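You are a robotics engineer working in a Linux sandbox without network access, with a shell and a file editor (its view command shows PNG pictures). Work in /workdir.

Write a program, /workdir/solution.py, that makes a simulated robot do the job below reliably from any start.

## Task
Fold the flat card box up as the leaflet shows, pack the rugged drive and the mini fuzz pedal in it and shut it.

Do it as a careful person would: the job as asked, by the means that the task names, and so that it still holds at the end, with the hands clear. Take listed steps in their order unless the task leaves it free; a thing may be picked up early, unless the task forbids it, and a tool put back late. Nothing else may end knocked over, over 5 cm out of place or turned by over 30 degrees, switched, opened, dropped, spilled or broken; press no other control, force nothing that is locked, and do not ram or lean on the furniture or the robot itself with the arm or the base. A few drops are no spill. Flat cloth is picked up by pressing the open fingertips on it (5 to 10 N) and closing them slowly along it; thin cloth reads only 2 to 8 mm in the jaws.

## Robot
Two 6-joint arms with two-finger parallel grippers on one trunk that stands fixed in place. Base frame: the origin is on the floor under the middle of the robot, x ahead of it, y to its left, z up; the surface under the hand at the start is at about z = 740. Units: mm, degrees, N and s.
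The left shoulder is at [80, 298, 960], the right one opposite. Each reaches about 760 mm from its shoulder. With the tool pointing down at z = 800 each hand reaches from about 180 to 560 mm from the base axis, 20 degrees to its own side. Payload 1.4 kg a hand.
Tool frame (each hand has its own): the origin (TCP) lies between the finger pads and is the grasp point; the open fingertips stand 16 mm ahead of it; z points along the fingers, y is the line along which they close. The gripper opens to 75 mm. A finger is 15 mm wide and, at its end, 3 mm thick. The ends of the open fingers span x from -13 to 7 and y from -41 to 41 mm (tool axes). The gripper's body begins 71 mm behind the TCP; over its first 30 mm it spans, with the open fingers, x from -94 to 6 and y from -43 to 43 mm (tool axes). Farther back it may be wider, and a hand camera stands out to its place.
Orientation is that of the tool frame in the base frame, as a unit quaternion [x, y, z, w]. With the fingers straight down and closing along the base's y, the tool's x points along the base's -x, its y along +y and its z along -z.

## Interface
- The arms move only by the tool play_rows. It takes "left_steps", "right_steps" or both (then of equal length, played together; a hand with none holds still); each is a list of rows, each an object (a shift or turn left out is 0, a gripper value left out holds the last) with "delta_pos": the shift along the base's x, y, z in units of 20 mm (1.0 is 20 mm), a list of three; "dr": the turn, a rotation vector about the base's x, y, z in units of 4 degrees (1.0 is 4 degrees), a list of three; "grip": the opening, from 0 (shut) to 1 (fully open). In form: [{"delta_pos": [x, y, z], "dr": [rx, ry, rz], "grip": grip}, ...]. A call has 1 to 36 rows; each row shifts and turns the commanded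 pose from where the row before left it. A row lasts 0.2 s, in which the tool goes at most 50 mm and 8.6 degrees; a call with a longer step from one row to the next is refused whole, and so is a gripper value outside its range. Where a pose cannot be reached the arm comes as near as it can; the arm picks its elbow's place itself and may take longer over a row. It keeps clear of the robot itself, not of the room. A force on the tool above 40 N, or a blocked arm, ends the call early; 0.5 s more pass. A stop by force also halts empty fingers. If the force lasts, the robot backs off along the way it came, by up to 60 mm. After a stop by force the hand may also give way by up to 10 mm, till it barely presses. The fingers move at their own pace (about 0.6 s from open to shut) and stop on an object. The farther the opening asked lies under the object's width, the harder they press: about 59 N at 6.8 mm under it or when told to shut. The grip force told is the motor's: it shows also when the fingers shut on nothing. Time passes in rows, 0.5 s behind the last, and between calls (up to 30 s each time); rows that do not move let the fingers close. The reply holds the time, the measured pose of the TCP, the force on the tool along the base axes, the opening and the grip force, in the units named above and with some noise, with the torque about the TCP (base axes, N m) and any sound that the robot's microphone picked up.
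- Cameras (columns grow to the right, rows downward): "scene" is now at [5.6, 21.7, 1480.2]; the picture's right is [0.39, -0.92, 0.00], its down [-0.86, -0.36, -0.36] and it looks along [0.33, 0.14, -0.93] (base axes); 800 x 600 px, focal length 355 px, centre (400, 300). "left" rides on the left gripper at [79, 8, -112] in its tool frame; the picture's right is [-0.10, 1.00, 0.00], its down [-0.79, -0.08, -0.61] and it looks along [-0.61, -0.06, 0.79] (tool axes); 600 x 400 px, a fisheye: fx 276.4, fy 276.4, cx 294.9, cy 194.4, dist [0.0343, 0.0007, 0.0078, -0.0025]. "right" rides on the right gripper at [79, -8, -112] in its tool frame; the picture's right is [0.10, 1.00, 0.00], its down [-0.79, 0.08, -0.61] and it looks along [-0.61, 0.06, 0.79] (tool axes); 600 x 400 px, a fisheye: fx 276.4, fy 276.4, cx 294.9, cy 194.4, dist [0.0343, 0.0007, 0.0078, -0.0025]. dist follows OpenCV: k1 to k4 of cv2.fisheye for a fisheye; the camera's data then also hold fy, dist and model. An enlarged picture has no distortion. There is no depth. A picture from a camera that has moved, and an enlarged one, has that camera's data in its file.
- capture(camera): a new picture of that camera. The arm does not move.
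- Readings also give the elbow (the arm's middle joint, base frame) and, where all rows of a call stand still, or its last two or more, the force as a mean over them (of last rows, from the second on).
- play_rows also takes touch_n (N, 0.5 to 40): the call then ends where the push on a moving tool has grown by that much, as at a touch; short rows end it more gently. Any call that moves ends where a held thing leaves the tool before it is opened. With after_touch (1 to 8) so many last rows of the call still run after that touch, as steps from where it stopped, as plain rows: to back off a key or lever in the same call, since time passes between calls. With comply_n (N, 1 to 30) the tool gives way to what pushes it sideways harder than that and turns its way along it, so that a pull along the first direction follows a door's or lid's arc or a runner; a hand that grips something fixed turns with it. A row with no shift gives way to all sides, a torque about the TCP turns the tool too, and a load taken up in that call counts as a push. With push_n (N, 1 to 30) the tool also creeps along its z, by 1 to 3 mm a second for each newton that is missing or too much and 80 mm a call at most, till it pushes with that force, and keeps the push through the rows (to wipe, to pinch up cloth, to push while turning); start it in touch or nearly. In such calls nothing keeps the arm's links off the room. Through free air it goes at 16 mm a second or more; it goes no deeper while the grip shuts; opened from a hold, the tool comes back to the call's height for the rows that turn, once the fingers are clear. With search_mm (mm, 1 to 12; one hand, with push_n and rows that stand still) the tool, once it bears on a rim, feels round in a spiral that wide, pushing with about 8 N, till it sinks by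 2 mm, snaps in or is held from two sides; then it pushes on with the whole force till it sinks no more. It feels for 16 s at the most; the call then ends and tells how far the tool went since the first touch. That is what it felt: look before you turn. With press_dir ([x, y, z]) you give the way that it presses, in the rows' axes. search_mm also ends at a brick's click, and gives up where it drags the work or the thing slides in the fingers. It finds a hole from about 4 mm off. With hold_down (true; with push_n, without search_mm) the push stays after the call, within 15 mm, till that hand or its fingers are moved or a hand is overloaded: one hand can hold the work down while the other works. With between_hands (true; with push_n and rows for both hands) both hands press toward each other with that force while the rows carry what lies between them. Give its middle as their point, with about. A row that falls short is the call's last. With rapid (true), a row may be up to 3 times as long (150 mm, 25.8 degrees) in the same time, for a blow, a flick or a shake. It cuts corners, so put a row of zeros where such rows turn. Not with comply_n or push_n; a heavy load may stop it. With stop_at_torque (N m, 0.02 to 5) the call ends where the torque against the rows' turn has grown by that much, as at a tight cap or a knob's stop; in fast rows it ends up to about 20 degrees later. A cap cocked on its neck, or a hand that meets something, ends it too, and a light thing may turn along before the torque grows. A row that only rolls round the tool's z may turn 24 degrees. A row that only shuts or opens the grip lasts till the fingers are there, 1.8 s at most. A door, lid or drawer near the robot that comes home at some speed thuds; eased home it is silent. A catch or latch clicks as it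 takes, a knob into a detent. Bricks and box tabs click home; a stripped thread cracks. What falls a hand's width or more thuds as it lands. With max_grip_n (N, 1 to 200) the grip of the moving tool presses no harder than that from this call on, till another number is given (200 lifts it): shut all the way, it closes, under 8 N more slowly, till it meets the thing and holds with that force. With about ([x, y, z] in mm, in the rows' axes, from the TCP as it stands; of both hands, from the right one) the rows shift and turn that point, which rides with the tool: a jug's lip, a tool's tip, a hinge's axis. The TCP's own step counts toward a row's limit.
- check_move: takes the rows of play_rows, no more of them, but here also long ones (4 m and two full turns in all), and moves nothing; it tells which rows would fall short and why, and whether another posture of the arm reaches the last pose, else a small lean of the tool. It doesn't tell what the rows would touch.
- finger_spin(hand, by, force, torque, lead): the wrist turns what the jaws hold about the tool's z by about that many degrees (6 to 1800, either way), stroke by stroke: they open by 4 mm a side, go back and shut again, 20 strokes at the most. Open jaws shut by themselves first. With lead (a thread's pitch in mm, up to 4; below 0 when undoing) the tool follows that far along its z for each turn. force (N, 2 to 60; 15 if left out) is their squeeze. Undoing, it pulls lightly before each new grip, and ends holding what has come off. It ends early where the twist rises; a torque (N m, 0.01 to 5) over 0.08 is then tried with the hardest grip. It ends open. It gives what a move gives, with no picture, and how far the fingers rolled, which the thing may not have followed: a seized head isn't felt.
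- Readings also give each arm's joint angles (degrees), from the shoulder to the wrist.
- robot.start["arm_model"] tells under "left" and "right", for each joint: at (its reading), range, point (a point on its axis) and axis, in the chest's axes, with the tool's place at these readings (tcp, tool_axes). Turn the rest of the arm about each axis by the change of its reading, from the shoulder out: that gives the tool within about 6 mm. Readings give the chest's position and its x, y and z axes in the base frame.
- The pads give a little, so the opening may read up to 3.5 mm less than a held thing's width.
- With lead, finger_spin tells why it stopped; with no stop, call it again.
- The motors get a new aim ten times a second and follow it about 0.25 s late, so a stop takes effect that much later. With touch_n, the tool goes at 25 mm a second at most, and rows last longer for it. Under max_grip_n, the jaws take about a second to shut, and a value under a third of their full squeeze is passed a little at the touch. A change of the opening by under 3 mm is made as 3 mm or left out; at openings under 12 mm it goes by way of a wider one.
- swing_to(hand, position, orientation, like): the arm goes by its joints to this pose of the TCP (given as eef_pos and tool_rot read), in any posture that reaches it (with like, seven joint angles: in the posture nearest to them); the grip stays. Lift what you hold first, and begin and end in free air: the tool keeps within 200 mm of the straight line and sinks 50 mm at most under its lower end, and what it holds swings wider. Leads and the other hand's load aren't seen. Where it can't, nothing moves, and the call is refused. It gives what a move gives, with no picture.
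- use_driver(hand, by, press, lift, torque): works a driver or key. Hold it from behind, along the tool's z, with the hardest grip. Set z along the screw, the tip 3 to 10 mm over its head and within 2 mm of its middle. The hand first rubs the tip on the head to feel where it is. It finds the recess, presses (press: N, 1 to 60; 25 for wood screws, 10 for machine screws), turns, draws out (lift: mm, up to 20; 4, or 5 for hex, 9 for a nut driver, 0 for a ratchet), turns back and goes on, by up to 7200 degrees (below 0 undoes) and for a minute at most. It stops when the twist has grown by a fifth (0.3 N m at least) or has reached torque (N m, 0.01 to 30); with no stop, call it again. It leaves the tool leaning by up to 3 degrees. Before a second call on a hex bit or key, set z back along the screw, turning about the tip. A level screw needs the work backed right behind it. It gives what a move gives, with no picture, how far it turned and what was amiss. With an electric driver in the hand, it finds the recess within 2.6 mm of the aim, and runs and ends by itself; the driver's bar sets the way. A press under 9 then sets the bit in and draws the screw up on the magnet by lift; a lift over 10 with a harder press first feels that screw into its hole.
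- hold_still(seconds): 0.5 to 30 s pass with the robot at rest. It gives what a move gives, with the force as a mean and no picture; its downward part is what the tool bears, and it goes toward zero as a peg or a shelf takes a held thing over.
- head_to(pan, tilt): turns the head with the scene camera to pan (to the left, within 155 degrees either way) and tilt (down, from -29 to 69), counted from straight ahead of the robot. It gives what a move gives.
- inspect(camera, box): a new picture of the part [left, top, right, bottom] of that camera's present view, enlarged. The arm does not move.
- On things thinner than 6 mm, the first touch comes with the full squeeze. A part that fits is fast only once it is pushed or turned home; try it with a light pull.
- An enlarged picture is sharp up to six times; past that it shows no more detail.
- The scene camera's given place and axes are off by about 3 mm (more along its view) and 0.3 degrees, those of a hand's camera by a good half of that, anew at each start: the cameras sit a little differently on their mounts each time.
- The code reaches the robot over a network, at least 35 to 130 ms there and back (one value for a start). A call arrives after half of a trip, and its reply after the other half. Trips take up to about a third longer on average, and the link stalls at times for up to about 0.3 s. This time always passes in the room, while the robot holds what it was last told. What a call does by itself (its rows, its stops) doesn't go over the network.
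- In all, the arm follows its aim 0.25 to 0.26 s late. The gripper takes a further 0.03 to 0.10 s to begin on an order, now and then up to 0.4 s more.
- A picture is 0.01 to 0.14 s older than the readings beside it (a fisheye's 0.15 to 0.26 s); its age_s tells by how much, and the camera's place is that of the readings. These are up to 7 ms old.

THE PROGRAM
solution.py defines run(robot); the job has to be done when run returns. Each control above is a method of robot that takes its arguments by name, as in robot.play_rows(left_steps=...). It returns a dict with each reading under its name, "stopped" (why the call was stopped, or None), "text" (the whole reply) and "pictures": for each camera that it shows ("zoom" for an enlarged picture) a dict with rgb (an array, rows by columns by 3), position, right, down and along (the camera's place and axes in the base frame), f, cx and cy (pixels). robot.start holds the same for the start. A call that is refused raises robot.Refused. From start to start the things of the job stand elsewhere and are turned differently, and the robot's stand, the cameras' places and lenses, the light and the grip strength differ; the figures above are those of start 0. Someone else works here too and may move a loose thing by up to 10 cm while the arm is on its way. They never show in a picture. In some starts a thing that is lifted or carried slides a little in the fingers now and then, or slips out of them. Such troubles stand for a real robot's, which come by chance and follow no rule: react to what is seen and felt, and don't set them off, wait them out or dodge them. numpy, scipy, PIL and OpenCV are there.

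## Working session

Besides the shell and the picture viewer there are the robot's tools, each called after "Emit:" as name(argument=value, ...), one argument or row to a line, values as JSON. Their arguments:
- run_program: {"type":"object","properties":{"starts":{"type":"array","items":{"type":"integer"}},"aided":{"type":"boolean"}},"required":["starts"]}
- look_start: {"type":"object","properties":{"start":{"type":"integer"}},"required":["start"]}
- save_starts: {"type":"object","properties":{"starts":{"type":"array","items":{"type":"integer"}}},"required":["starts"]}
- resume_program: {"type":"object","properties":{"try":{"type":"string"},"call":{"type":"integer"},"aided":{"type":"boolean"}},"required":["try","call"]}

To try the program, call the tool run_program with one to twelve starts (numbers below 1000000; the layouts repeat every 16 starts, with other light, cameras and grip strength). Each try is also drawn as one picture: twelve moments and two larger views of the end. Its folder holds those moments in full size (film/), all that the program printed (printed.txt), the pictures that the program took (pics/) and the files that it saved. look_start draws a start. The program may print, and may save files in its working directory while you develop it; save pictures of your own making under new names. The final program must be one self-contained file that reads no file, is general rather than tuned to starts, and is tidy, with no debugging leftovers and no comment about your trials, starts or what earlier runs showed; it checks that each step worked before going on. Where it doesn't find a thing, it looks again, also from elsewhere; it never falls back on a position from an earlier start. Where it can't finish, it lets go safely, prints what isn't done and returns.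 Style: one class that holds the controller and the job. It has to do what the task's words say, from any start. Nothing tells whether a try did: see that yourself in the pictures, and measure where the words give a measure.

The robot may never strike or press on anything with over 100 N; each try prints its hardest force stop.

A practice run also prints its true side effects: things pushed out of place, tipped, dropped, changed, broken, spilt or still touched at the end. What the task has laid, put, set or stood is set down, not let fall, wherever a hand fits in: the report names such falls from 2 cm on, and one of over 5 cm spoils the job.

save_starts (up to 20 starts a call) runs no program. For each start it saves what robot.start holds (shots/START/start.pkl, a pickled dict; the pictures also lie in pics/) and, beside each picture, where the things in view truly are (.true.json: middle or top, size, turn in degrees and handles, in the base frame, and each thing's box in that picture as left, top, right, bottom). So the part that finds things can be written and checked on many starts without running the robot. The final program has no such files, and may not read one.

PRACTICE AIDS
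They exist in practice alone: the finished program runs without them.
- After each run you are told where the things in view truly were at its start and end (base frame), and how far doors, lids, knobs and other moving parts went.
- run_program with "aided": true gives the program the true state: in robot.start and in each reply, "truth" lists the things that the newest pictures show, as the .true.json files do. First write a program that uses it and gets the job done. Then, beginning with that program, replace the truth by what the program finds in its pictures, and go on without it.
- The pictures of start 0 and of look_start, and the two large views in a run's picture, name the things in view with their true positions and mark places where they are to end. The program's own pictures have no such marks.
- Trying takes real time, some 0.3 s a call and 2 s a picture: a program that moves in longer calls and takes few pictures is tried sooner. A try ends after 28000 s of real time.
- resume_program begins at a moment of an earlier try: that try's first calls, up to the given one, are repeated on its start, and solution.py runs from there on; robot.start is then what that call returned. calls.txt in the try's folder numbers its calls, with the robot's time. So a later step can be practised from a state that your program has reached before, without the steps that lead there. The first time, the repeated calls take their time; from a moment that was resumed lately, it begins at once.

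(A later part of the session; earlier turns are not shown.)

```bash
cd /workdir && cat dev/a_math.py dev/b_card.py
```

```text
import cv2
import numpy as np
from scipy.ndimage import gaussian_filter1d, map_coordinates
from scipy.optimize import least_squares
from scipy.spatial.transform import Rotation

TABLE = 740.0
CARD = 3.0
HANDS = ('left', 'right')
SIGN = {'left': 1, 'right': -1}
OTHER = {'left': 'right', 'right': 'left'}
UP = np.array([0.0, 0.0, 1.0])
DOWN = np.diag([-1.0, 1.0, -1.0])
MIRROR = np.diag([1.0, -1.0, 1.0])

# The arm: six joints in degrees, the right arm being the mirror image of the left one.
JOINT_LOW = np.array([-148.0, -88, 2, -88, 2, -118])
JOINT_HIGH = np.array([173.0, 118, 175, 88, 178, 118])
STIFFNESS = np.array([80.0, 80, 80, 10, 10, 10])
BACKLASH = np.array([0.18, 0.07, 0.0, 0.14, 0.15, 0.14])
WRIST_TO_TCP = np.array([44.0, 0.0, 166.3])
TCP_TO_TIP = np.array([-3.0, 0.0, 16.0])
FLEX = np.array([0.3, 0.3, 0.15])
HAND_HULL = np.array([[82, 8, -128, 22], [-41, 0, -182, 50], [-10, 0, -105, 42], [-75, 0, -105, 42]])
BODY_CORNER = np.array([162.0, 850.0])


def turn(vector):
    """Rotation matrix of a rotation vector in degrees."""
    return cv2.Rodrigues(np.radians(np.asarray(vector, float)))[0]


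def turn_of(matrix):
    return Rotation.from_matrix(matrix).as_rotvec(degrees=True)


def rx(angle):
    return turn([angle, 0, 0])


def ry(angle):
    return turn([0, angle, 0])


def rz(angle):
    return turn([0, 0, angle])


def cosd(angle):
    return np.cos(np.radians(angle))


def sind(angle):
    return np.sin(np.radians(angle))


def atand(y, x):
    return np.degrees(np.arctan2(y, x))


def wrap(angle, period=360):
    return (angle + period / 2) % period - period / 2


def links(hand, q):
    """Shoulder, elbow, the two wrist points and the TCP, and the tool's axes."""
    axes = rz(-q[0])
    points = [np.array([60.0, 300.0, 960.0]) + axes @ [20, 0, 0]]
    for angle, link in ((q[1], [0, 0, 264]), (q[2] - 90, [245, 0, 60]), (q[3] - 90, [0, 0, -74])):
        axes = axes @ ry(angle)
        points.append(points[-1] + axes @ link)
    axes = axes @ rx(q[4] - 90) @ rz(q[5]) @ DOWN
    points = np.array(points + [points[-1] + axes @ WRIST_TO_TCP])
    if hand == 'right':
        return points @ MIRROR, MIRROR @ axes @ MIRROR
    return points, axes


def forward(hand, q):
    points, axes = links(hand, q)
    return points[-1], axes


def inverse(hand, tcp, axes):
    """Joint angles for a TCP pose; NaN where the arm is too short."""
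    if hand == 'right':
        tcp, axes = MIRROR @ tcp, MIRROR @ axes @ MIRROR
    wrist = tcp - axes @ WRIST_TO_TCP - [60, 300, 960]
    swing = -atand(wrist[1], wrist[0])
    m = rz(swing) @ axes @ DOWN
    pitch, roll, spin = atand(m[0, 2], m[2, 2]), atand(-m[1, 2], np.hypot(m[1, 0], m[1, 1])), atand(m[1, 0], m[1, 1])
    x, _, z = rz(swing) @ wrist - [20, 0, 0] + ry(pitch) @ [0, 0, 74]
    reach, upper, fore = np.hypot(x, z), 264.0, np.hypot(245, 60)
    if not 30 < reach < upper + fore:
        return np.full(6, np.nan)
    lift = atand(x, z) - np.degrees(np.arccos((upper**2 + reach**2 - fore**2) / (2 * upper * reach)))
    bend = 180 + atand(60, 245) - np.degrees(np.arccos((upper**2 + fore**2 - reach**2) / (2 * upper * fore)))
    return np.array([swing, lift, bend, pitch - lift - bend + 180, roll + 90, spin])


def jacobian(hand, q):
    """Millimetres of the fingertip for each degree of a joint."""
    def tip(angles):
        tcp, axes = forward(hand, angles)
        return tcp + axes @ TCP_TO_TIP
    here = tip(q)
    return np.array([(tip(q + step) - here) / 0.01 for step in 0.01 * np.eye(6)]).T


def friction(q):
    """Degrees by which the joints trail their commands; the shoulder's grows with the weight that it bears."""
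    points, axes = links('left', np.r_[0, q[1:]])
    x = points[:, 0] - points[0, 0]
    load = 9.81e-3 * (1.47 * x[1] / 2 + 0.98 * (x[1] + x[2]) / 2 + 0.87 * x[3] + 0.7 * (x[3] + 75 * axes[0, 2]))
    return np.array([0.41, 0.5 + 0.125 * abs(load), 1.1, 1.3, 1.0, 0.85])


def project(camera, points):
    """Pixel indices of points in the base frame."""
    x, y, z = np.moveaxis((np.asarray(points, float) - camera['position']) @ camera['axes'], -1, 0)
    if camera.get('model') == 'fisheye':
        radius = np.hypot(x, y) + 1e-9
        angle = np.minimum(np.arctan2(radius, z), 1.6)
        scale = angle * np.polyval(np.r_[camera['dist'][::-1], 1], angle**2) / radius
    else:
        scale = 1 / np.maximum(z, 1.0)
    return np.stack([camera['cx'] - 0.5 + camera['f'] * x * scale,
                     camera['cy'] - 0.5 + camera.get('fy', camera['f']) * y * scale], -1)


def sample(image, pixels, outside=0.0):
    return map_coordinates(image, [pixels[..., 1], pixels[..., 0]], order=1, cval=outside)


# The blank, in the box's frame: x from the floor's middle toward the lid, y to the left, z up.
def both_sides(half):
    return half + [(x, -y) for x, y in half[::-1]]


def blank_panels():
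    """name: (parent, point on the crease, axis of the crease, outline)."""
    panels = {
        'floor': (None, None, None, both_sides([(66.6, 91.4), (-66.6, 91.4)])),
        'front': ('floor', (-66.6, 0), (0, 1), both_sides([(-66.6, 93.4), (-110.5, 93.4)])),
        'top': ('front', (-109.8, 0), (0, 1), both_sides([(-110.5, 89.5), (-116.4, 89.5)])),
        'inner': ('top', (-116.4, 0), (0, 1), both_sides(
            [(-116.4, 89.3), (-157.7, 86.4), (-157.7, 68), (-160.7, 66), (-160.7, 35), (-157.7, 33)])),
        'back': ('floor', (66.6, 0), (0, -1), both_sides([(110.5, 92), (66.6, 92)])),
        'lid': ('back', (109.6, 0), (0, -1), both_sides([(233.6, 88), (110.5, 88)])),
        'flap': ('lid', (232.6, 0), (0, -1), both_sides([(268.6, 72), (233.6, 83)])),
    }
    for hand, s in SIGN.items():
        def own(outline):
            return [(x, s * y) for x, y in outline[::s]]
        panels[hand + ' side'] = ('floor', (0, s * 91.4), (s, 0), own(
            [(64, 91.4), (64, 135), (-64, 135), (-64, 91.4)]))
        panels[hand + ' front ear'] = (hand + ' side', (-63.1, 0), (0, 1), own(
            [(-64, 95), (-64, 133.4), (-99.5, 133.4), (-119.3, 123), (-119.3, 95)]))
        panels[hand + ' back ear'] = (hand + ' side', (63.1, 0), (0, -1), own(
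            [(115, 95), (115, 123), (94.5, 133.4), (64, 133.4), (64, 95)]))
        panels[hand + ' wing'] = ('lid', (0, s * 87.1), (s, 0), own(
            [(227.5, 87.1), (214, 122.6), (156, 122.6), (145, 118), (134, 112), (124.5, 104), (118.5, 95),
             (116.5, 87.1)]))
    return panels


PANELS = blank_panels()


def blank_rim():
    """Points along the flat blank's outline that have open table beside them, and their outward normals."""
    outlines = [np.float32(panel[3]) for panel in PANELS.values()]
    points, normals = [], []
    for outline in outlines:
        for a, b in zip(np.roll(outline, 1, 0), outline):
            length = np.linalg.norm(b - a)
            along = (b - a) / length
            normal = np.array([along[1], -along[0]])
            for run in np.arange(2.5, length - 2, 4):
                point = a + run * along
                if all(cv2.pointPolygonTest(other, (point + gap * normal).tolist(), False) < 0
                       for other in outlines for gap in (1, 5, 9)):
                    points.append([*point, 0])
                    normals.append([*normal, 0])
    return np.array(points), np.array(normals)


RIM, RIM_NORMALS = blank_rim()


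def finger_reach(axes, way, depth):
    """How far the shut fingers stand out from their tip along a direction, within depth of the tip."""
    return max((axes @ [x, y, -up]) @ way for up in (0, depth)
               for x in (6.2 + 0.07 * up, -6.2 - 0.7 * up) for y in (3 + 0.3 * up, -3 - 0.3 * up))


def lean(tilt, toward, spin=0):
    """Tool axes: spun about the vertical, then tilted so that the fingers point toward that heading."""
    return rz(toward) @ ry(-tilt) @ rz(spin - toward) @ DOWN
```

```bash
cd /workdir && cat dev/c_ctrl.py
```

```text
class BoxPacker:
    def __init__(self, robot):
        self.robot = robot
        self.now = robot.start
        self.heard = ''
        self.aim = {hand: self.read_pose(hand) for hand in HANDS}
        self.opening = {hand: 75.0 for hand in HANDS}
        self.push = {hand: np.zeros(3) for hand in HANDS}
        self.planned = {}
        self.way = {hand: np.zeros(6) for hand in HANDS}
        self.drag = {hand: np.ones(6) for hand in HANDS}
        self.doubt = {hand: np.diag([0.3] * 3 + [0.01] * 3 + [0.1**2] * 6) for hand in HANDS}
        self.eased = {hand: True for hand in HANDS}
        self.errors = {hand: np.zeros(15) for hand in HANDS}
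        self.sightings = {hand: [] for hand in HANDS}
        self.scene_shift = np.zeros(3)
        self.overview = None
        self.box = None
        self.folds = {name: 0.0 for name in PANELS if name != 'floor'}

    # ---- readings

    def call(self, name, **arguments):
        reply = getattr(self.robot, name)(**arguments)
        if 'left_eef_pos' in reply:
            self.now = reply
        return reply

    def read_pose(self, hand):
        return np.array(self.now[hand + '_eef_pos']), Rotation.from_quat(self.now[hand + '_tool_rot']).as_matrix()

    def joints(self, hand):
        told = np.delete(self.now[hand + '_joint angles'], 2)
        fine = inverse(hand, *self.read_pose(hand))
        return fine if np.all(abs(fine - told) < 1) else told

    def true_tcp(self, hand, q, way, errors):
        tcp, axes = forward(hand, q + errors[:6] - BACKLASH * way)
        return tcp + errors[6:9], axes

    def tip(self, hand):
        """Where the point between the fingertips truly is, and the tool's axes."""
        tcp, axes = self.true_tcp(hand, self.joints(hand), self.way[hand], self.errors[hand])
        return tcp + axes @ TCP_TO_TIP, axes

    def joints_for(self, hand, tip, axes):
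        errors = self.errors[hand]
        return inverse(hand, tip - axes @ TCP_TO_TIP - errors[6:9], axes) - errors[:6]

    def reaches(self, hand, tip, axes, margin=3):
        q = self.joints_for(hand, tip, axes)
        hull = tip + HAND_HULL[:, :3] * [1, SIGN[hand], 1] @ axes.T
        return bool(np.all(q > JOINT_LOW + margin) and np.all(q < JOINT_HIGH - margin) and q[2] > 22 + 2 * margin
                    and np.all(np.linalg.norm(np.maximum(hull[:, ::2] - BODY_CORNER, 0), axis=1) > HAND_HULL[:, 3] + margin))

    def bearing(self, hand, at):
        return atand(at[1] - SIGN[hand] * 300, at[0] - 60)

    def leaning(self, hand, points, least=0):
        """The tool leaning along the arm just enough to reach all these points."""
        bearing = self.bearing(hand, np.mean(points, 0))
        for tilt in range(least, 51, 5):
            axes = lean(tilt, bearing, bearing)
            if all(self.reaches(hand, point, axes, 7) for point in points):
                return axes
        return None

    # ---- motion

    def lead(self, hand, q, way, push):
        """How far each joint's command must lie ahead of it to overcome its friction and to give the push."""
        ahead = friction(q) * self.drag[hand] * way
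        if push.any():
            ahead += np.degrees(np.degrees(jacobian(hand, q).T @ push) / 1000 / STIFFNESS)
        return ahead

    def learn(self, hand, wanted, way):
        """Kalman update of the commanded pose and the joints' friction from where a free move ended."""
        q = self.joints(hand)
        tcp, axes = forward(hand, q)
        ahead = [forward(hand, q + step) for step in 0.01 * np.eye(6)]
        rates = np.array([np.r_[at - tcp, turn_of(turned @ axes.T)] for at, turned in ahead]).T / 0.01
        slid = abs(way) == 1
        model = np.c_[np.linalg.inv(rates), -np.diag(friction(q) * way)][slid]
        noise = np.diag(np.array([0.12, 0.2, 0.25, 0.3, 0.2, 0.2])[slid]**2)
        gain = self.doubt[hand] @ model.T @ np.linalg.inv(model @ self.doubt[hand] @ model.T + noise)
        change = gain @ np.clip(q - wanted, -2.5, 2.5)[slid]
        self.doubt[hand] -= gain @ model @ self.doubt[hand]
        self.aim[hand] = self.aim[hand][0] + change[:3], turn(change[3:6]) @ self.aim[hand][1]
        self.drag[hand] += change[6:]

    def move(self, speed=40, spin=25, free=False, by_joints=False, options=None, **paths):
        """Take the hands through their waypoints together; speed and spin are in mm and degrees a second.

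        A waypoint holds any of: at (fingertip), axes, gap (opening, mm) and push (force, N)."""
        paths = {hand: path if isinstance(path, list) else [path] for hand, path in paths.items()}
        state, track = {}, {hand: [] for hand in paths}
        for hand in paths:
            at, axes = self.planned[hand][:2] if self.push[hand].any() else self.tip(hand)
            state[hand] = dict(at=at, axes=axes, gap=self.opening[hand], push=self.push[hand])
        for k in range(max(map(len, paths.values()))):
            goals = {hand: {**state[hand], **(path[k] if k < len(path) else {})} for hand, path in paths.items()}
            seconds = 0
            for hand, goal in goals.items():
                seconds = max(seconds, np.linalg.norm(goal['at'] - state[hand]['at']) / speed, goal.pop('seconds', 0),
                              np.linalg.norm(turn_of(goal['axes'] @ state[hand]['axes'].T)) / spin,
                              abs(goal['gap'] - state[hand]['gap']) / 100,
                              np.linalg.norm(goal['push'] - state[hand]['push']) / 25)
            count = max(1, int(np.ceil(seconds / 0.2 - 0.2)))
            for hand, goal in goals.items():
                old = state[hand]
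                swing = turn_of(goal['axes'] @ old['axes'].T)
                ends = [self.joints_for(hand, end['at'], end['axes']) for end in (old, goal)]
                for part in np.arange(1, count + 1) / count:
                    at, gap, push = (old[key] + part * (goal[key] - old[key]) for key in ('at', 'gap', 'push'))
                    q = (ends[0] + part * (ends[1] - ends[0]) if by_joints
                         else self.joints_for(hand, at, turn(part * swing) @ old['axes']))
                    if not (np.all(q > JOINT_LOW - 2) and np.all(q < JOINT_HIGH + 2)):
                        raise RuntimeError(f'the {hand} hand does not reach {np.round(at)} {q}')
                    track[hand].append((q, gap, push))
            state = goals
        for steps in track.values():
            steps += steps[-1:] * (2 if speed > 80 else 1 if free else 0)
        reply = self.play(track, free, options or {})
        for hand, goal in state.items():
            self.planned[hand] = goal['at'], goal['axes'], track[hand][-1][0]
        return reply

    def play(self, track, free, options):
        """Send joint tracks as rows, each joint led by its friction. An idle arm is eased into its friction."""
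        commands, ends = {}, {}
        count = max(map(len, track.values()))
        for hand in HANDS:
            q = self.joints(hand)
            if hand in track:
                slack, way = self.way[hand], np.zeros(6)
                last = q - BACKLASH * slack
                if self.push[hand].any():
                    last, way = self.planned[hand][2], slack * (not self.eased[hand])
                commands[hand] = []
                for q, gap, push in track[hand]:
                    way, slack = (np.clip(old + (q - last) / 0.08, -1, 1) for old in (way, slack))
                    last, motor = q, q + BACKLASH * slack
                    commands[hand].append((motor + self.lead(hand, q, way, push), gap))
                ends[hand] = motor, way
                self.way[hand], self.push[hand], self.eased[hand] = slack, push, False
            elif not self.eased[hand]:
                commands[hand] = [(q + self.lead(hand, q, np.zeros(6), self.push[hand]), self.opening[hand])] * count
                self.eased[hand] = True
        rows = {hand: [] for hand in commands}
        for k in range(count):
            steps = {}
            for hand in commands:
                tcp, axes = forward(hand, np.clip(commands[hand][k][0], JOINT_LOW + 0.5, JOINT_HIGH - 0.5))
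                steps[hand] = tcp - self.aim[hand][0], turn_of(axes @ self.aim[hand][1].T)
                self.aim[hand] = tcp, axes
            parts = 1 + int(max(max(np.linalg.norm(shift) / 49, np.linalg.norm(swing) / 8.5)
                                for shift, swing in steps.values()))
            for hand, (shift, swing) in steps.items():
                row = dict(delta_pos=(shift / parts / 20).tolist(), dr=(swing / parts / 4).tolist())
                gap = commands[hand][k][1]
                if gap != self.opening[hand]:
                    row['grip'], self.opening[hand] = float(np.clip(gap / 75, 0, 1)), gap
                rows[hand] += [row] * parts
        for first in range(0, max(map(len, rows.values())), 36):
            reply = self.call('play_rows', **{hand + '_steps': rows[hand][first:first + 36] for hand in rows}, **options)
            if reply['stopped']:
                for hand in HANDS:
                    self.aim[hand], self.eased[hand] = self.read_pose(hand), False
                    self.doubt[hand] += np.diag([30.0] * 3 + [1.0] * 3 + [0] * 6)
                return reply
        for hand in rows:
            self.doubt[hand] += np.diag([0.15] * 3 + [0.001] * 3 + [0] * 6)
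            if free and hand in ends:
                self.learn(hand, *ends[hand])
        return reply

    def go(self, hand, at, axes, gap=None, speed=60, spin=30, by_joints=False, within=None, push=None):
        """Move through free air; with within, correct until the fingertip is that near."""
        point = dict(at=np.asarray(at, float), axes=axes, gap=self.opening[hand] if gap is None else gap,
                     push=np.zeros(3))
        self.move(speed, spin, True, by_joints, **{hand: dict(point)})
        for _ in range(3 if within else 0):
            if np.linalg.norm(self.tip(hand)[0] - at) < within:
                break
            self.move(speed, spin, True, **{hand: dict(point, seconds=0.4)})

    def follow(self, hand, points, within=3.5, most=6, speed=20):
        """Go through waypoints against a load, pushing up to most N harder where the fingertip stays behind."""
        extra = 0
        for point in points:
            force = np.linalg.norm(point['push'])
            way = point['push'] / force
            for _ in range(4):
                self.move(speed, **{hand: dict(point, push=max(force + extra, 0.5) * way)})
                lack = (point['at'] + FLEX * self.push[hand] - self.tip(hand)[0]) @ way
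                extra = np.clip(extra + np.clip(0.2 * lack, -1.5, 1.5), -force, most)
                self.note('   follow', self.in_box(point['at']), 'lack', lack, (point['at'] - self.tip(hand)[0]), 'push', np.linalg.norm(self.push[hand]))
                if lack < within:
                    break
        return lack

    def park(self, *hands):
        self.move(200, 40, True, True, **{hand: dict(at=np.array([250.0, SIGN[hand] * 380, 960]), axes=DOWN)
                                          for hand in hands})

    # ---- the box's frame

    def on_box(self, x, y, z=0.0):
        return np.array([*self.box[:2], TABLE]) + rz(self.box[2]) @ [x, y, z]

    def in_box(self, point):
        return (np.asarray(point) - [*self.box[:2], TABLE]) @ rz(self.box[2])

    def spot(self, at, axes, gap=0, finger=0, push=(0, 0, 0), **more):
        """A waypoint from the box's frame; finger +1 or -1 puts that one of the open fingers at the point."""
        axes = rz(self.box[2]) @ axes
        return dict(at=self.on_box(*at) - finger * gap / 2 * axes[:, 1], axes=axes, gap=gap,
                    push=rz(self.box[2]) @ push, **more)

    # ---- pictures

    def picture(self, reply, name):
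        camera = dict(reply['pictures'][name])
        u, _, v = np.linalg.svd(np.array([camera['right'], camera['down'], camera['along']]).T)
        camera.update(axes=u @ v, position=np.array(camera['position'], float))
        rgb = camera['rgb'].astype(np.float32)
        camera['light'] = rgb.mean(-1)
        camera['warmth'] = (rgb[..., 0] - rgb[..., 2]) / (camera['light'] + 15)
        return camera

    def look(self, at=None, span=300):
        """A picture from the head: the whole view, or an enlarged one span mm high round a point."""
        if at is None:
            camera = self.overview = self.picture(self.call('capture', camera='scene'), 'scene')
        else:
            view = self.overview
            half = np.clip(span / 2 * view['f'] / ((at - view['position']) @ view['axes'][:, 2]), 50, 290)
            half = np.array([half * 4 / 3, half])
            middle = np.clip(project(view, at), half, [800, 600] - half)
            frame = [int(value) for value in (*(middle - half), *(middle + half))]
            camera = self.picture(self.call('inspect', camera='scene', box=frame), 'zoom')
        return dict(camera, position=camera['position'] + self.scene_shift)

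    def fit_rim(self, camera, place, count, radii):
        """Fit count numbers, with which place(numbers, points) puts the flat blank into the picture."""
        numbers = np.zeros(count)
        for radius in radii:
            here = place(numbers, RIM)
            facing = ((camera['position'] - here) * (place(numbers, RIM + RIM_NORMALS) - here)).sum(1) > 0
            rim = RIM + np.where(facing, 0, CARD)[:, None] * UP
            pixels = project(camera, place(numbers, rim))
            along = project(camera, place(numbers, rim + np.cross(UP, RIM_NORMALS))) - pixels
            normals = along[:, ::-1] * [-1, 1] / (np.linalg.norm(along, axis=1)[:, None] + 1e-9)
            steps = np.arange(-radius - 3, radius + 3.1, 0.5)
            lines = pixels[:, None] + normals[:, None] * steps[:, None]
            drop = np.nan_to_num(-gaussian_filter1d(sample(camera['warmth'], lines, np.nan), 1.5, axis=1, order=1))
            drop *= np.roll(sample(camera['light'], lines), -5, 1) > 50
            best = drop[:, 6:-6].argmax(1) + 6
            before, peak, after = (drop[np.arange(len(best)), best + k] for k in (-1, 0, 1))
            found = (peak > 0.025) & (peak > before) & (peak > after)
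            if found.sum() < 40:
                return None
            offset = steps[best] + 0.25 * (before - after) / (before - 2 * peak + after - 1e-9)
            edges, normals, rim = (pixels + normals * offset[:, None])[found], normals[found], rim[found]
            fit = least_squares(
                lambda x: np.r_[((project(camera, place(x, rim)) - edges) * normals).sum(1), 0.02 * x],
                numbers, loss='cauchy', f_scale=radius / 8)
            numbers = fit.x
        return numbers, int((abs(fit.fun[:-count]) < 0.8).sum()), np.linalg.inv(fit.jac.T @ fit.jac)

    def refine_blank(self, with_height=False):
        camera = self.look(self.on_box(50, 0), 560)
        box = self.box

        def place(x, points):
            return points @ rz(box[2] + x[2]).T + [box[0] + x[0], box[1] + x[1], TABLE + x[3:].sum()]
        fit = self.fit_rim(camera, place, 4 if with_height else 3, (24, 14, 8, 4, 4))
        if fit is None or fit[1] < 110:
            return False
        self.box = box + fit[0][:3]
        self.scene_shift[2] -= fit[0][3:].sum()
        return True

    def hand_view(self, hand):
        """A picture from a hand, placed where that camera truly is as far as the arm's errors are known."""
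        camera = self.picture(self.call('capture', camera=hand), hand)
        tcp, axes = forward(hand, self.joints(hand))
        camera['arm'] = self.joints(hand), self.way[hand].copy(), (camera['position'] - tcp) @ axes, axes.T @ camera['axes']
        camera['position'], camera['axes'] = self.camera_pose(hand, camera['arm'], self.errors[hand])
        return camera

    def camera_pose(self, hand, arm, errors):
        q, way, mount, mount_axes = arm
        tcp, axes = self.true_tcp(hand, q, way, errors)
        return tcp + axes @ (mount + errors[9:12]), axes @ turn(errors[12:]) @ mount_axes

    def sight_blank(self, hand):
        """Learn the arm's errors from where its camera sees the flat blank."""
        camera = self.hand_view(hand)
        eye, origin, heading = camera['position'], self.on_box(0, 0), rz(self.box[2])
        first = np.zeros(3)
        if len(self.sightings[hand]) < 2:
            warmth = cv2.GaussianBlur(np.clip(camera['warmth'], 0, 0.7), (0, 0), 3)
            inner, outer = ((RIM[::2] + side * RIM_NORMALS[::2]) @ heading.T + origin - eye for side in (-9, 9))
            grid = np.stack(np.meshgrid(*[np.arange(-8, 8.1, 2)] * 3), -1).reshape(-1, 3)
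            first = max(grid, key=lambda x: np.nansum(sample(warmth, project(camera, inner @ turn(x) + eye), np.nan)
                                                      - sample(warmth, project(camera, outer @ turn(x) + eye), np.nan)))

        def place(x, points):
            return (points @ heading.T + origin - eye - x[:3]) @ turn(first + x[3:]) + eye
        fit = self.fit_rim(camera, place, 6, (20, 14, 9, 6, 4, 4))
        if fit is None or fit[1] < 70:
            return False
        x, _, spread = fit
        weight = np.linalg.cholesky(np.linalg.inv(spread + np.diag([0.6**2] * 3 + [0.17**2] * 3))).T
        self.sightings[hand].append((camera['arm'], eye + x[:3], turn(first + x[3:]) @ camera['axes'], weight))
        usual = np.array([1, 1.5, 1.5, 4, 4, 4, 6, 6, 2, 1.7, 1.7, 1.7, 0.2, 0.2, 0.2])

        def misfit(errors):
            parts = [errors / usual]
            for arm, position, axes, weight in self.sightings[hand]:
                at, model_axes = self.camera_pose(hand, arm, errors)
                parts.append(weight @ np.r_[position - at, turn_of(axes @ model_axes.T)])
            return np.concatenate(parts)
        self.errors[hand] = least_squares(misfit, self.errors[hand], loss='soft_l1', f_scale=2).x
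        self.note('sight', hand, fit[1], x, first)
        return True

    def calibrate(self, hand):
        s = SIGN[hand]
        for x, y, z, tilt, roll, spin in ((0, 70, 130, 20, 0, 0), (20, 70, 80, 25, -25, 80), (-20, 90, 60, 10, -20, 30),
                                          (40, 20, 70, 40, 0, 0), (40, 60, 70, 20, 20, -30), (0, 0, 80, 30, 15, -80),
                                          (-50, 40, 70, 10, -15, -40), (60, 60, 70, 30, 10, 60)):
            at = self.on_box(x, s * y, z)
            bearing = atand(at[1] - s * 300, at[0] - 60)
            for more in (0, 10, 20, 30):
                axes = rz(bearing) @ ry(-tilt - more) @ rx(s * roll) @ rz(s * spin) @ DOWN
                if tilt + more <= 50 and self.reaches(hand, at, axes, 8):
                    self.go(hand, at, axes, 0, 150, 40, by_joints=True)
                    self.call('hold_still', seconds=0.5)
                    self.sight_blank(hand)
                    break
```

```bash
cd /workdir && cat dev/d_job.py dev/z_dev.py dev/mk.py dev/show.sh dev/e11.py dev/e8.py
```

```text
    # ---- the job

    def drag_blank(self, goal):
        """Press on the flat blank with both hands and slide it to the goal pose."""
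        start = self.box.copy()
        count = int(max(np.linalg.norm((goal - start)[:2]) / 20, abs(goal[2] - start[2]) / 8)) + 1
        poses = np.linspace(start, goal, count + 1)
        tracks, axes = {}, {}
        for hand in HANDS:
            tracks[hand] = [np.array([*pose[:2], TABLE]) + rz(pose[2]) @ [35, SIGN[hand] * 108, CARD] for pose in poses]
            axes[hand] = self.leaning(hand, tracks[hand], 5)
        self.move(150, 40, True, True, **{hand: dict(at=tracks[hand][0] + 50 * UP, axes=axes[hand], gap=0) for hand in HANDS})
        self.move(50, 25, True, **{hand: dict(at=tracks[hand][0] + 6 * UP, axes=axes[hand]) for hand in HANDS})
        paths = {}
        for hand, track in tracks.items():
            paths[hand] = [dict(at=track[0], axes=axes[hand], push=-8 * UP)]
            for last, at in zip(track, track[1:]):
                paths[hand].append(dict(at=at, push=3.5 * (at - last) / (np.linalg.norm(at - last) + 1) - 8 * UP))
            paths[hand] += [dict(seconds=0.4), dict(push=-3 * UP), dict(at=track[-1] + 40 * UP, push=0 * UP)]
        self.move(30, **paths)

    def travel(self, **spots):
        self.move(150, 40, True, True, **spots)

    def rise(self, hand, height=85):
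        """Take the push off and go straight up."""
        at, axes = self.tip(hand)
        self.move(80, 25, **{hand: [dict(at=at, push=0 * UP), dict(at=np.r_[at[:2], max(at[2], TABLE + height)])]})

    def hold_floor(self, hand, x, y, tilt=35, spin=0):
        """Press the box to the table."""
        axes = lean(tilt, -90 * SIGN[hand], -spin * SIGN[hand])
        self.travel(**{hand: self.spot((x, y, 85), axes)})
        self.move(80, 25, True, **{hand: self.spot((x, y, 12), axes)})
        self.move(30, **{hand: self.spot((x, y, 5), axes, push=-24 * UP)})

    def flick(self, hand, crease, inward, length, lift):
        """Lift a flat panel's edge by the friction of one pad, so that it stays a little off the table.

        The edge lies length mm from the point on the crease; inward is the heading from the edge to the crease."""
        s = SIGN[hand]
        out = -np.array([cosd(inward), sind(inward), 0])
        spin, finger, gap = (0, s, 60) if inward else (-90 * s, -s, 70)

        def spot(beyond, up, angle=0, push=(0, 0), **more):
            along, normal = cosd(angle) * out + sind(angle) * UP, cosd(angle) * UP - sind(angle) * out
            return self.spot([*crease, up] + shift * np.cross(UP, out) + (length + beyond) * along,
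                             lean(tilt - 0.8 * angle, inward, spin), gap, finger, push[1] * normal - push[0] * along, **more)
        shift, tilt = 0, 5
        self.travel(**{hand: spot(8, 70)})
        for shift, tilt, force in ((0, 5, 9), (6, 4, 11), (-6, 7, 9), (0, 4, 8), (6, 6, 11), (-6, 5, 10)):
            self.move(60, 30, True, **{hand: spot(8, 22)})
            self.move(30, 25, True, **{hand: spot(6, 7)})
            self.move(20, **{hand: spot(4, -1, push=(0, -3))})
            self.move(20, **{hand: spot(-5, -1, push=(force, -3), seconds=1.2)})
            for angle in lift * np.array([0.15, 0.33, 0.55, 0.78, 1]):
                point = spot(-4.5, -1, angle, (force, min(14 * angle, 120 + 1.25 * length) / length))
                self.move(8, 8, **{hand: point})
                if (point['at'] - self.tip(hand)[0]) @ rz(self.box[2]) @ out > 10:
                    self.note('  slipped', angle)
                    self.rise(hand, 22)
                    break
            else:
                self.note('lifted',self.peek())
                self.move(20, **{hand: [dict(seconds=1), dict(point, push=0 * UP), spot(10, 2, lift)]})
                return True
        return False

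    def fold_side(self, hand):
        s = SIGN[hand]

        def spot(y, z, gap=30, push=(0, 0)):
            return self.spot((0, s * y, z), lean(38, -90 * s), gap, s, (0, s * push[0], push[1]))

        def arc(angle):
            along, normal = np.array([cosd(angle), sind(angle)]), np.array([-sind(angle), cosd(angle)])
            slope = max(angle, 52)
            at = [91.4, 1.5] + 43.6 * along - 1.5 * normal - 11 * np.array([cosd(slope), sind(slope)])
            return spot(*at, 30, np.interp(angle, [15, 50, 135], [4, 5, 6.5]) * normal - along)
        self.flick(hand, (0, s * 91.4), -90 * s, 43.6, 26)
        self.note('flicked',self.peek((0,s*100,0),200)); self.mark('flick'+hand)
        self.move(60, 30, True, **{hand: [spot(146, 20), spot(142, 8)]})
        self.move(15, **{hand: [spot(141, 1, push=(0, -2)), spot(128, 2, push=(-3, -1.5)), spot(126, 4, push=(-3, 1))]})
        self.follow(hand, [arc(angle) for angle in (20, 35, 50, 65, 80, 95, 108, 121, 133)])
        self.call('hold_still', seconds=5)
        self.note('held',*self.fin(hand,s),self.peek((0,s*100,0),200))
        self.move(30, **{hand: [dict(arc(110), push=0.5 * arc(110)['push']), dict(arc(85), push=0 * UP), spot(115, 50), spot(115, 85)]})

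    def fold_ear(self, hand, end):
        """Sweep an ear (end -1 at the front, 1 at the back) round till it nearly lies against its side."""
        s = SIGN[hand]
        side = rx(-10 * s)

        def arc(angle, back=0, up=0, force=0.0):
            tilt = np.interp(angle, [70, 130], [18, -8])
            axes = side @ (lean(tilt, -45 * s, 52 * s) if end < 0 else rx(-s * tilt) @ lean(8, 0))
            along = side @ [end * cosd(angle), -s * sind(angle), 0]
            normal = side @ [-end * sind(angle), -s * cosd(angle), 0]
            height = np.interp(angle, [60, 110], [14, 22])
            at = ([end * 63.1, s * 91.4, 1.5 + up] + height * side[:, 2] + 38 * along
                  - (1.5 + back + finger_reach(axes, normal, 42 - height)) * normal)
            return self.spot(at, axes, push=force * normal)
        self.travel(**{hand: arc(0, 12, 65)})
        self.move(60, 25, True, **{hand: arc(0, 12)})
        self.move(25, **{hand: [arc(angle, force=0.8) for angle in np.linspace(0, 168 - 3 * end, 12)]})
        self.call('hold_still', seconds=4)
        self.move(40, **{hand: [arc(150), arc(150, 0, 30), arc(150, 0, 65)]})

    def fold_front(self, hand):
        s = SIGN[hand]

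        def spot(x, z, tilt, gap, far=False, push=(0, 0), **more):
            return self.spot((x, s * 50, z), lean(tilt, 0, -90 * s), gap, s if far else -s, (push[0], 0, push[1]), **more)

        def arc(front, top, inner, tilt, gap, force, far=False):
            angles = np.cumsum([front, top, inner])
            ways = np.c_[-cosd(angles), sind(angles)]
            normal = np.array([sind(angles[2]), cosd(angles[2])])
            slope = max(angles[2], 90 - tilt)
            at = [-66.6, 1.5] + [43.2, 6.6, 44.3] @ ways - 1.5 * normal - 12 * np.array([-cosd(slope), sind(slope)])
            return spot(*at, tilt, gap, far, force * normal - np.interp(angles[2], [40, 80], [4, 0.5]) * ways[2])
        if not getattr(self,'flicked',0):
            self.flick(hand, (-66.6, s * 57), 0, 94.1, 34); self.flicked=1
        self.note('flicked',self.peek()); self.mark('flickfront')
        self.move(60, 30, True, **{hand: [spot(-168, 40, 10, 75), spot(-168, 8, 10, 75)]})
        self.move(15, **{hand: [spot(-167, -5, 10, 75), spot(-157, -5, 10, 75, push=(5, 0), seconds=1)]})
        self.note('under',*self.fin(hand,-s),self.peek())
        for a in ((7,5,4,10,75,1.5),(15,9,8,12,75,2.8),(25,10,9,15,70,3.5),(38,10,9,20,60,3.7),(50,10,9,25,45,3.7),(63,8,6,30,30,3.7),(76,8,6,30,30,3.7),(88,10,7,30,30,4),(90,25,15,30,30,7),(90,45,18,30,30,7.5),(90,62,20,15,15,7.5)):
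            self.follow(hand,[arc(*a)]); self.note(a,self.peek((-70,20,30),250))
        self.mark('over')

import pickle, base64, traceback, zlib
np.set_printoptions(precision=1, suppress=True, linewidth=220)
SHORT={'left side':'ls','right side':'rs','left front ear':'lf','right front ear':'rf','left back ear':'lb','right back ear':'rb','front wall':'F','wall top':'T','inner wall':'I','back wall':'B','lid':'L','lid flap':'fl','left lid wing':'lw','right lid wing':'rw'}
def hull(h,q):
    L,A=links(h,q); M=MIRROR if h=='right' else np.eye(3); f=M@rz(-q[0])@ry(q[1]+q[2]+q[3]-180)@[40,0,0]; t=L[4]+A@TCP_TO_TIP
    S=[(L[2],40),(L[3],40),(L[2]+f,45),(L[3]+f,45),((L[2]+L[3])/2+f,45),(.25*L[1]+.75*L[2],35)]+[(t+A@p,r) for p,r in (([-41,0,-145],36),([-65,0,-102],45),([-18,0,-102],45),([-25,0,-60],28),([-5,0,-25],14),([82,SIGN[h]*8,-128],28))]
    return np.array([p for p,r in S]),np.array([r for p,r in S])
def clearance(ql,qr):
    (a,ra),(b,rb)=hull('left',ql),hull('right',qr); g=np.linalg.norm(a[:,None]-b,axis=2)-ra[:,None]-rb
    return round(g.min()),*map(int,np.unravel_index(g.argmin(),g.shape))
class Dev(BoxPacker):
    def play(self,track,*a):
        n=max(map(len,track.values())); c=min(clearance(*[track[h][k][0] if h in track else self.joints(h) for h in HANDS]) for k in range(n))
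        if c[0]<12: self.note('CLEAR',c)
        return super().play(track,*a)
    def __init__(self, robot):
        super().__init__(robot)
        self.n=0; self.truth={t['name']:t for t in robot.start.get('truth') or []}; self.states={}; self.shots=[]
        self.out=open('log.txt','w')
        if STATE:
            self.__dict__.update(pickle.loads(zlib.decompress(base64.b64decode(STATE))))
    def note(self,*a):
        print(self.n,*[round(x,1) if isinstance(x,float) else x for x in a],file=self.out,flush=True)
    def dump(self):
        d={k:v for k,v in self.__dict__.items() if k not in('robot','now','out','states','shots')}
        if d['overview']: d['overview']={k:v for k,v in d['overview'].items() if np.ndim(v)<2 or k=='axes'}
        return pickle.dumps(d)
    def mark(self,name):
        self.states[name]=(self.n,self.dump()); pickle.dump(self.states,open('states.pkl','wb')); self.note('=== MARK',name,'t',self.now['t'])
    def call(self,name,**kw):
        r=super().call(name,**kw); self.n+=1
        if r['stopped']: self.note('STOPPED',r['stopped'])
        extra=[l for l in r['text'].split('\n') if not l.startswith(('t:','left_','right_','left joints','right joints','chest','head pan','taken','stops so far','stopped in')) and 'times; it has' not in l]
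        if extra: self.note('TEXT',extra)
        if r['stopped'] or 'out of reach' in r['text'] or 'leant' in r['text']: raise RuntimeError('short row')
        if r.get('pictures'):
            self.seen={t['name']:t for t in r.get('truth') or []}; self.truth.update(self.seen)
            for k,c in r['pictures'].items():
                self.shots.append(dict(n=self.n,cam=k,truth=self.seen,now={a:b for a,b in self.now.items() if a not in('pictures','truth','text')},state=self.dump()))
            pickle.dump(self.shots,open('shots.pkl','wb'))
        return r
    def move(self,*a,**kw):
        r=super().move(*a,**kw)
        if VERBOSE:
            for h in HANDS:
                if h in kw:
                    w=[x for x in (kw[h] if isinstance(kw[h],list) else [kw[h]]) if 'at' in x]
                    p=self.tip(h)[0]; B=rz(self.box[2]) if self.box is not None else np.eye(3)
                    self.note('  ',h[0],self.in_box(p) if self.box is not None else p,'err',(p-w[-1]['at'])@B if w else '','F',np.array(r[h+'_ft_force'])@B,'w',r[h+'_gripper_width'])
        return r
    def tell(self):
        b=self.seen.get('flat card box')
        return ' '.join(f"{SHORT[k[14:]]}={t['now']:.0f}" for k,t in sorted(self.seen.items()) if k[14:] in SHORT and abs(t.get('now',0))>.5)+(f" box={[int(x) for x in b['centre']]},{b['yaw']+90:.0f},t{b['tilt']}" if b else '')
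    def fin(self,h,finger=0):
        p,A=self.tip(h); return self.in_box(p+finger*A[:,1]*self.now[h+'_gripper_width']/2),np.array(self.now[h+'_ft_force'])@rz(self.box[2])
    def cheat(self):
        self.look(self.on_box(0,0,20),330); t=self.seen.get('flat card box')
        if t: self.box=np.array([*t['centre'][:2],t['yaw']+90])+self.off
        self.note('CHEAT',self.tell())
    def peek(self,at=(0,0,20),span=330):
        self.look(self.on_box(*at),span); return self.tell()
    def snap(self,label='',at=(0,0,20),span=330,cam=None,box=None):
        if cam and box: self.call('inspect',camera=cam,box=box)
        elif cam: self.call('capture',camera=cam)
        else: self.look(self.on_box(*at),span)
        self.note('SNAP',label,self.tell())

def run(robot):
    d=Dev(robot)
    try: experiment(d)
    except Exception as e: d.note('EXC',[(f.name,f.lineno) for f in traceback.extract_tb(e.__traceback__)][1:],repr(e)); print('EXC')
    d.mark('end')
# mk.py experiment.py [run mark] : builds solution.py; prints the call number to resume from
import sys,pickle,base64,glob,zlib
src=''.join(open(f).read() for f in sorted(glob.glob('/workdir/dev/[a-z]_*.py')))
st=''
if len(sys.argv)>2:
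    n,s=pickle.load(open(glob.glob(f'/workdir/runs/{sys.argv[2]}*')[0]+'/states.pkl','rb'))[sys.argv[3]]; st=base64.b64encode(zlib.compress(s)).decode(); print('resume call',n)
open('/workdir/solution.py','w').write(src+f'\nSTATE={st!r}\nVERBOSE=True\n'+open(sys.argv[1]).read())
#!/bin/bash
# show.sh [n pictures] [cols] [scale] [start]: log after the first mark + montage of the last n pictures
cd /workdir; d=$(ls -d runs/*${4:+_start$4} | tail -1); echo $d $(date +%H:%M); grep -Ev " sight |${X:-zzzz}" $d/log.txt | tail -${L:-70}
python3 dev/mont.py ${2:-3} ${3:-0.6} $(ls $d/pics/*.png | tail -${1:-6})
def experiment(d):
    global VERBOSE
    VERBOSE=False
    goal=np.array([385,85,0.])
    for k in range(3):
        d.drag_blank(goal); d.park(*HANDS); d.look(); t=d.truth['flat card box']; d.box=np.array([*t['centre'][:2],t['yaw']+90])+d.off
        d.note(d.refine_blank(),d.box)
        if np.all(abs(d.box-goal)<[8,8,3]): break
    d.mark('placed')
    for h in HANDS:
        s=SIGN[h]; o=OTHER[h]
        d.hold_floor(o,0,10*s)
        d.fold_side(h)
        if s>0: d.rise(o); d.park(o)
    d.cheat(); d.mark('sides')
    for end in (-1,1): d.fold_ear('right',end)
    d.rise('left'); d.park('left'); d.hold_floor('right',10,-10,30,45); d.cheat()
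    for end in (1,-1): d.fold_ear('left',end)
    d.cheat(); d.mark('ears')
    d.fold_front('left')
def experiment(d):
    global VERBOSE
    VERBOSE=False
    t=d.truth['flat card box']; d.box=np.array([*t['centre'][:2],t['yaw']+90])
    d.call('head_to',pan=10,tilt=62); d.park(*HANDS); d.look()
    d.note(d.refine_blank(True),d.box,d.scene_shift)
    for h in HANDS:
        d.calibrate(h); d.note(d.errors[h],d.drag[h]); d.park(h)
    d.note(d.refine_blank(),d.box); t=d.truth['flat card box']; d.off=d.box-np.array([*t['centre'][:2],t['yaw']+90])
    d.mark('cal'); VERBOSE=True
    goal=np.array([385,85,0.])
    for k in range(3):
        d.drag_blank(goal); d.park(*HANDS); d.look(); t=d.truth['flat card box']; d.box=np.array([*t['centre'][:2],t['yaw']+90])+d.off
        d.note(d.refine_blank(),d.box)
        if np.all(abs(d.box-goal)<[8,8,3]): break
    d.mark('placed')
```

```bash
cd /workdir && ls runs | tail -15; ls pics; ls start0 start0/pics; ls runs/032_start12 runs/032_start12/pics; cat runs/032_start12/log.txt | tail -40
```

```text
020_start2
021_start2
022_start12
022_start13
023_start12
024_start12
025_start12
026_start12
027_start12
028_start12
029_start12
030_start12
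031_start12
032_start12
033_start13
m.png
m2.png
ov0.png
ov1.png
ov2.png
ov3.png
start0:
pics

start0/pics:
000_left.json
000_left.png
000_right.json
000_right.png
000_scene.json
000_scene.png
runs/032_start12:
calls.txt
film
film.png
log.txt
pics
printed.txt
shots.pkl
solution.py
states.pkl

runs/032_start12/pics:
265_zoom.json
265_zoom.png
271_zoom.json
271_zoom.png
283_zoom.json
283_zoom.png
285_zoom.json
285_zoom.png
229 CHEAT lb=97 lf=90 ls=76 rb=95 rf=91 rs=80 box=[393, 68, 741],-1,t0
229 === MARK held t 323.6
235 CLEAR (10, 7, 11)
236 CLEAR (5, 7, 11)
237 CLEAR (1, 7, 11)
238 CLEAR (-1, 7, 11)
240 lifted F=12 I=11 lb=97 lf=90 ls=76 rb=94 rf=91 rs=79 T=12 box=[395, 68, 741],-2,t0
240 CLEAR (-1, 7, 11)
242 flicked I=-1 lb=97 lf=90 ls=76 rb=94 rf=91 rs=79 T=-1 box=[395, 68, 741],-2,t0
242 === MARK flickfront t 344.3
243 TEXT ["left hand out of reach, approached as far as the arm can: row 7 (row 7: the arm would meet the robot's body; short by 17.0 mm and 2.0 degrees)"]
243 EXC [('experiment', 758), ('fold_front', 672), ('move', 721), ('move', 324), ('play', 693), ('play', 366), ('call', 713)] RuntimeError('short row')
243 === MARK end t 346.4
```

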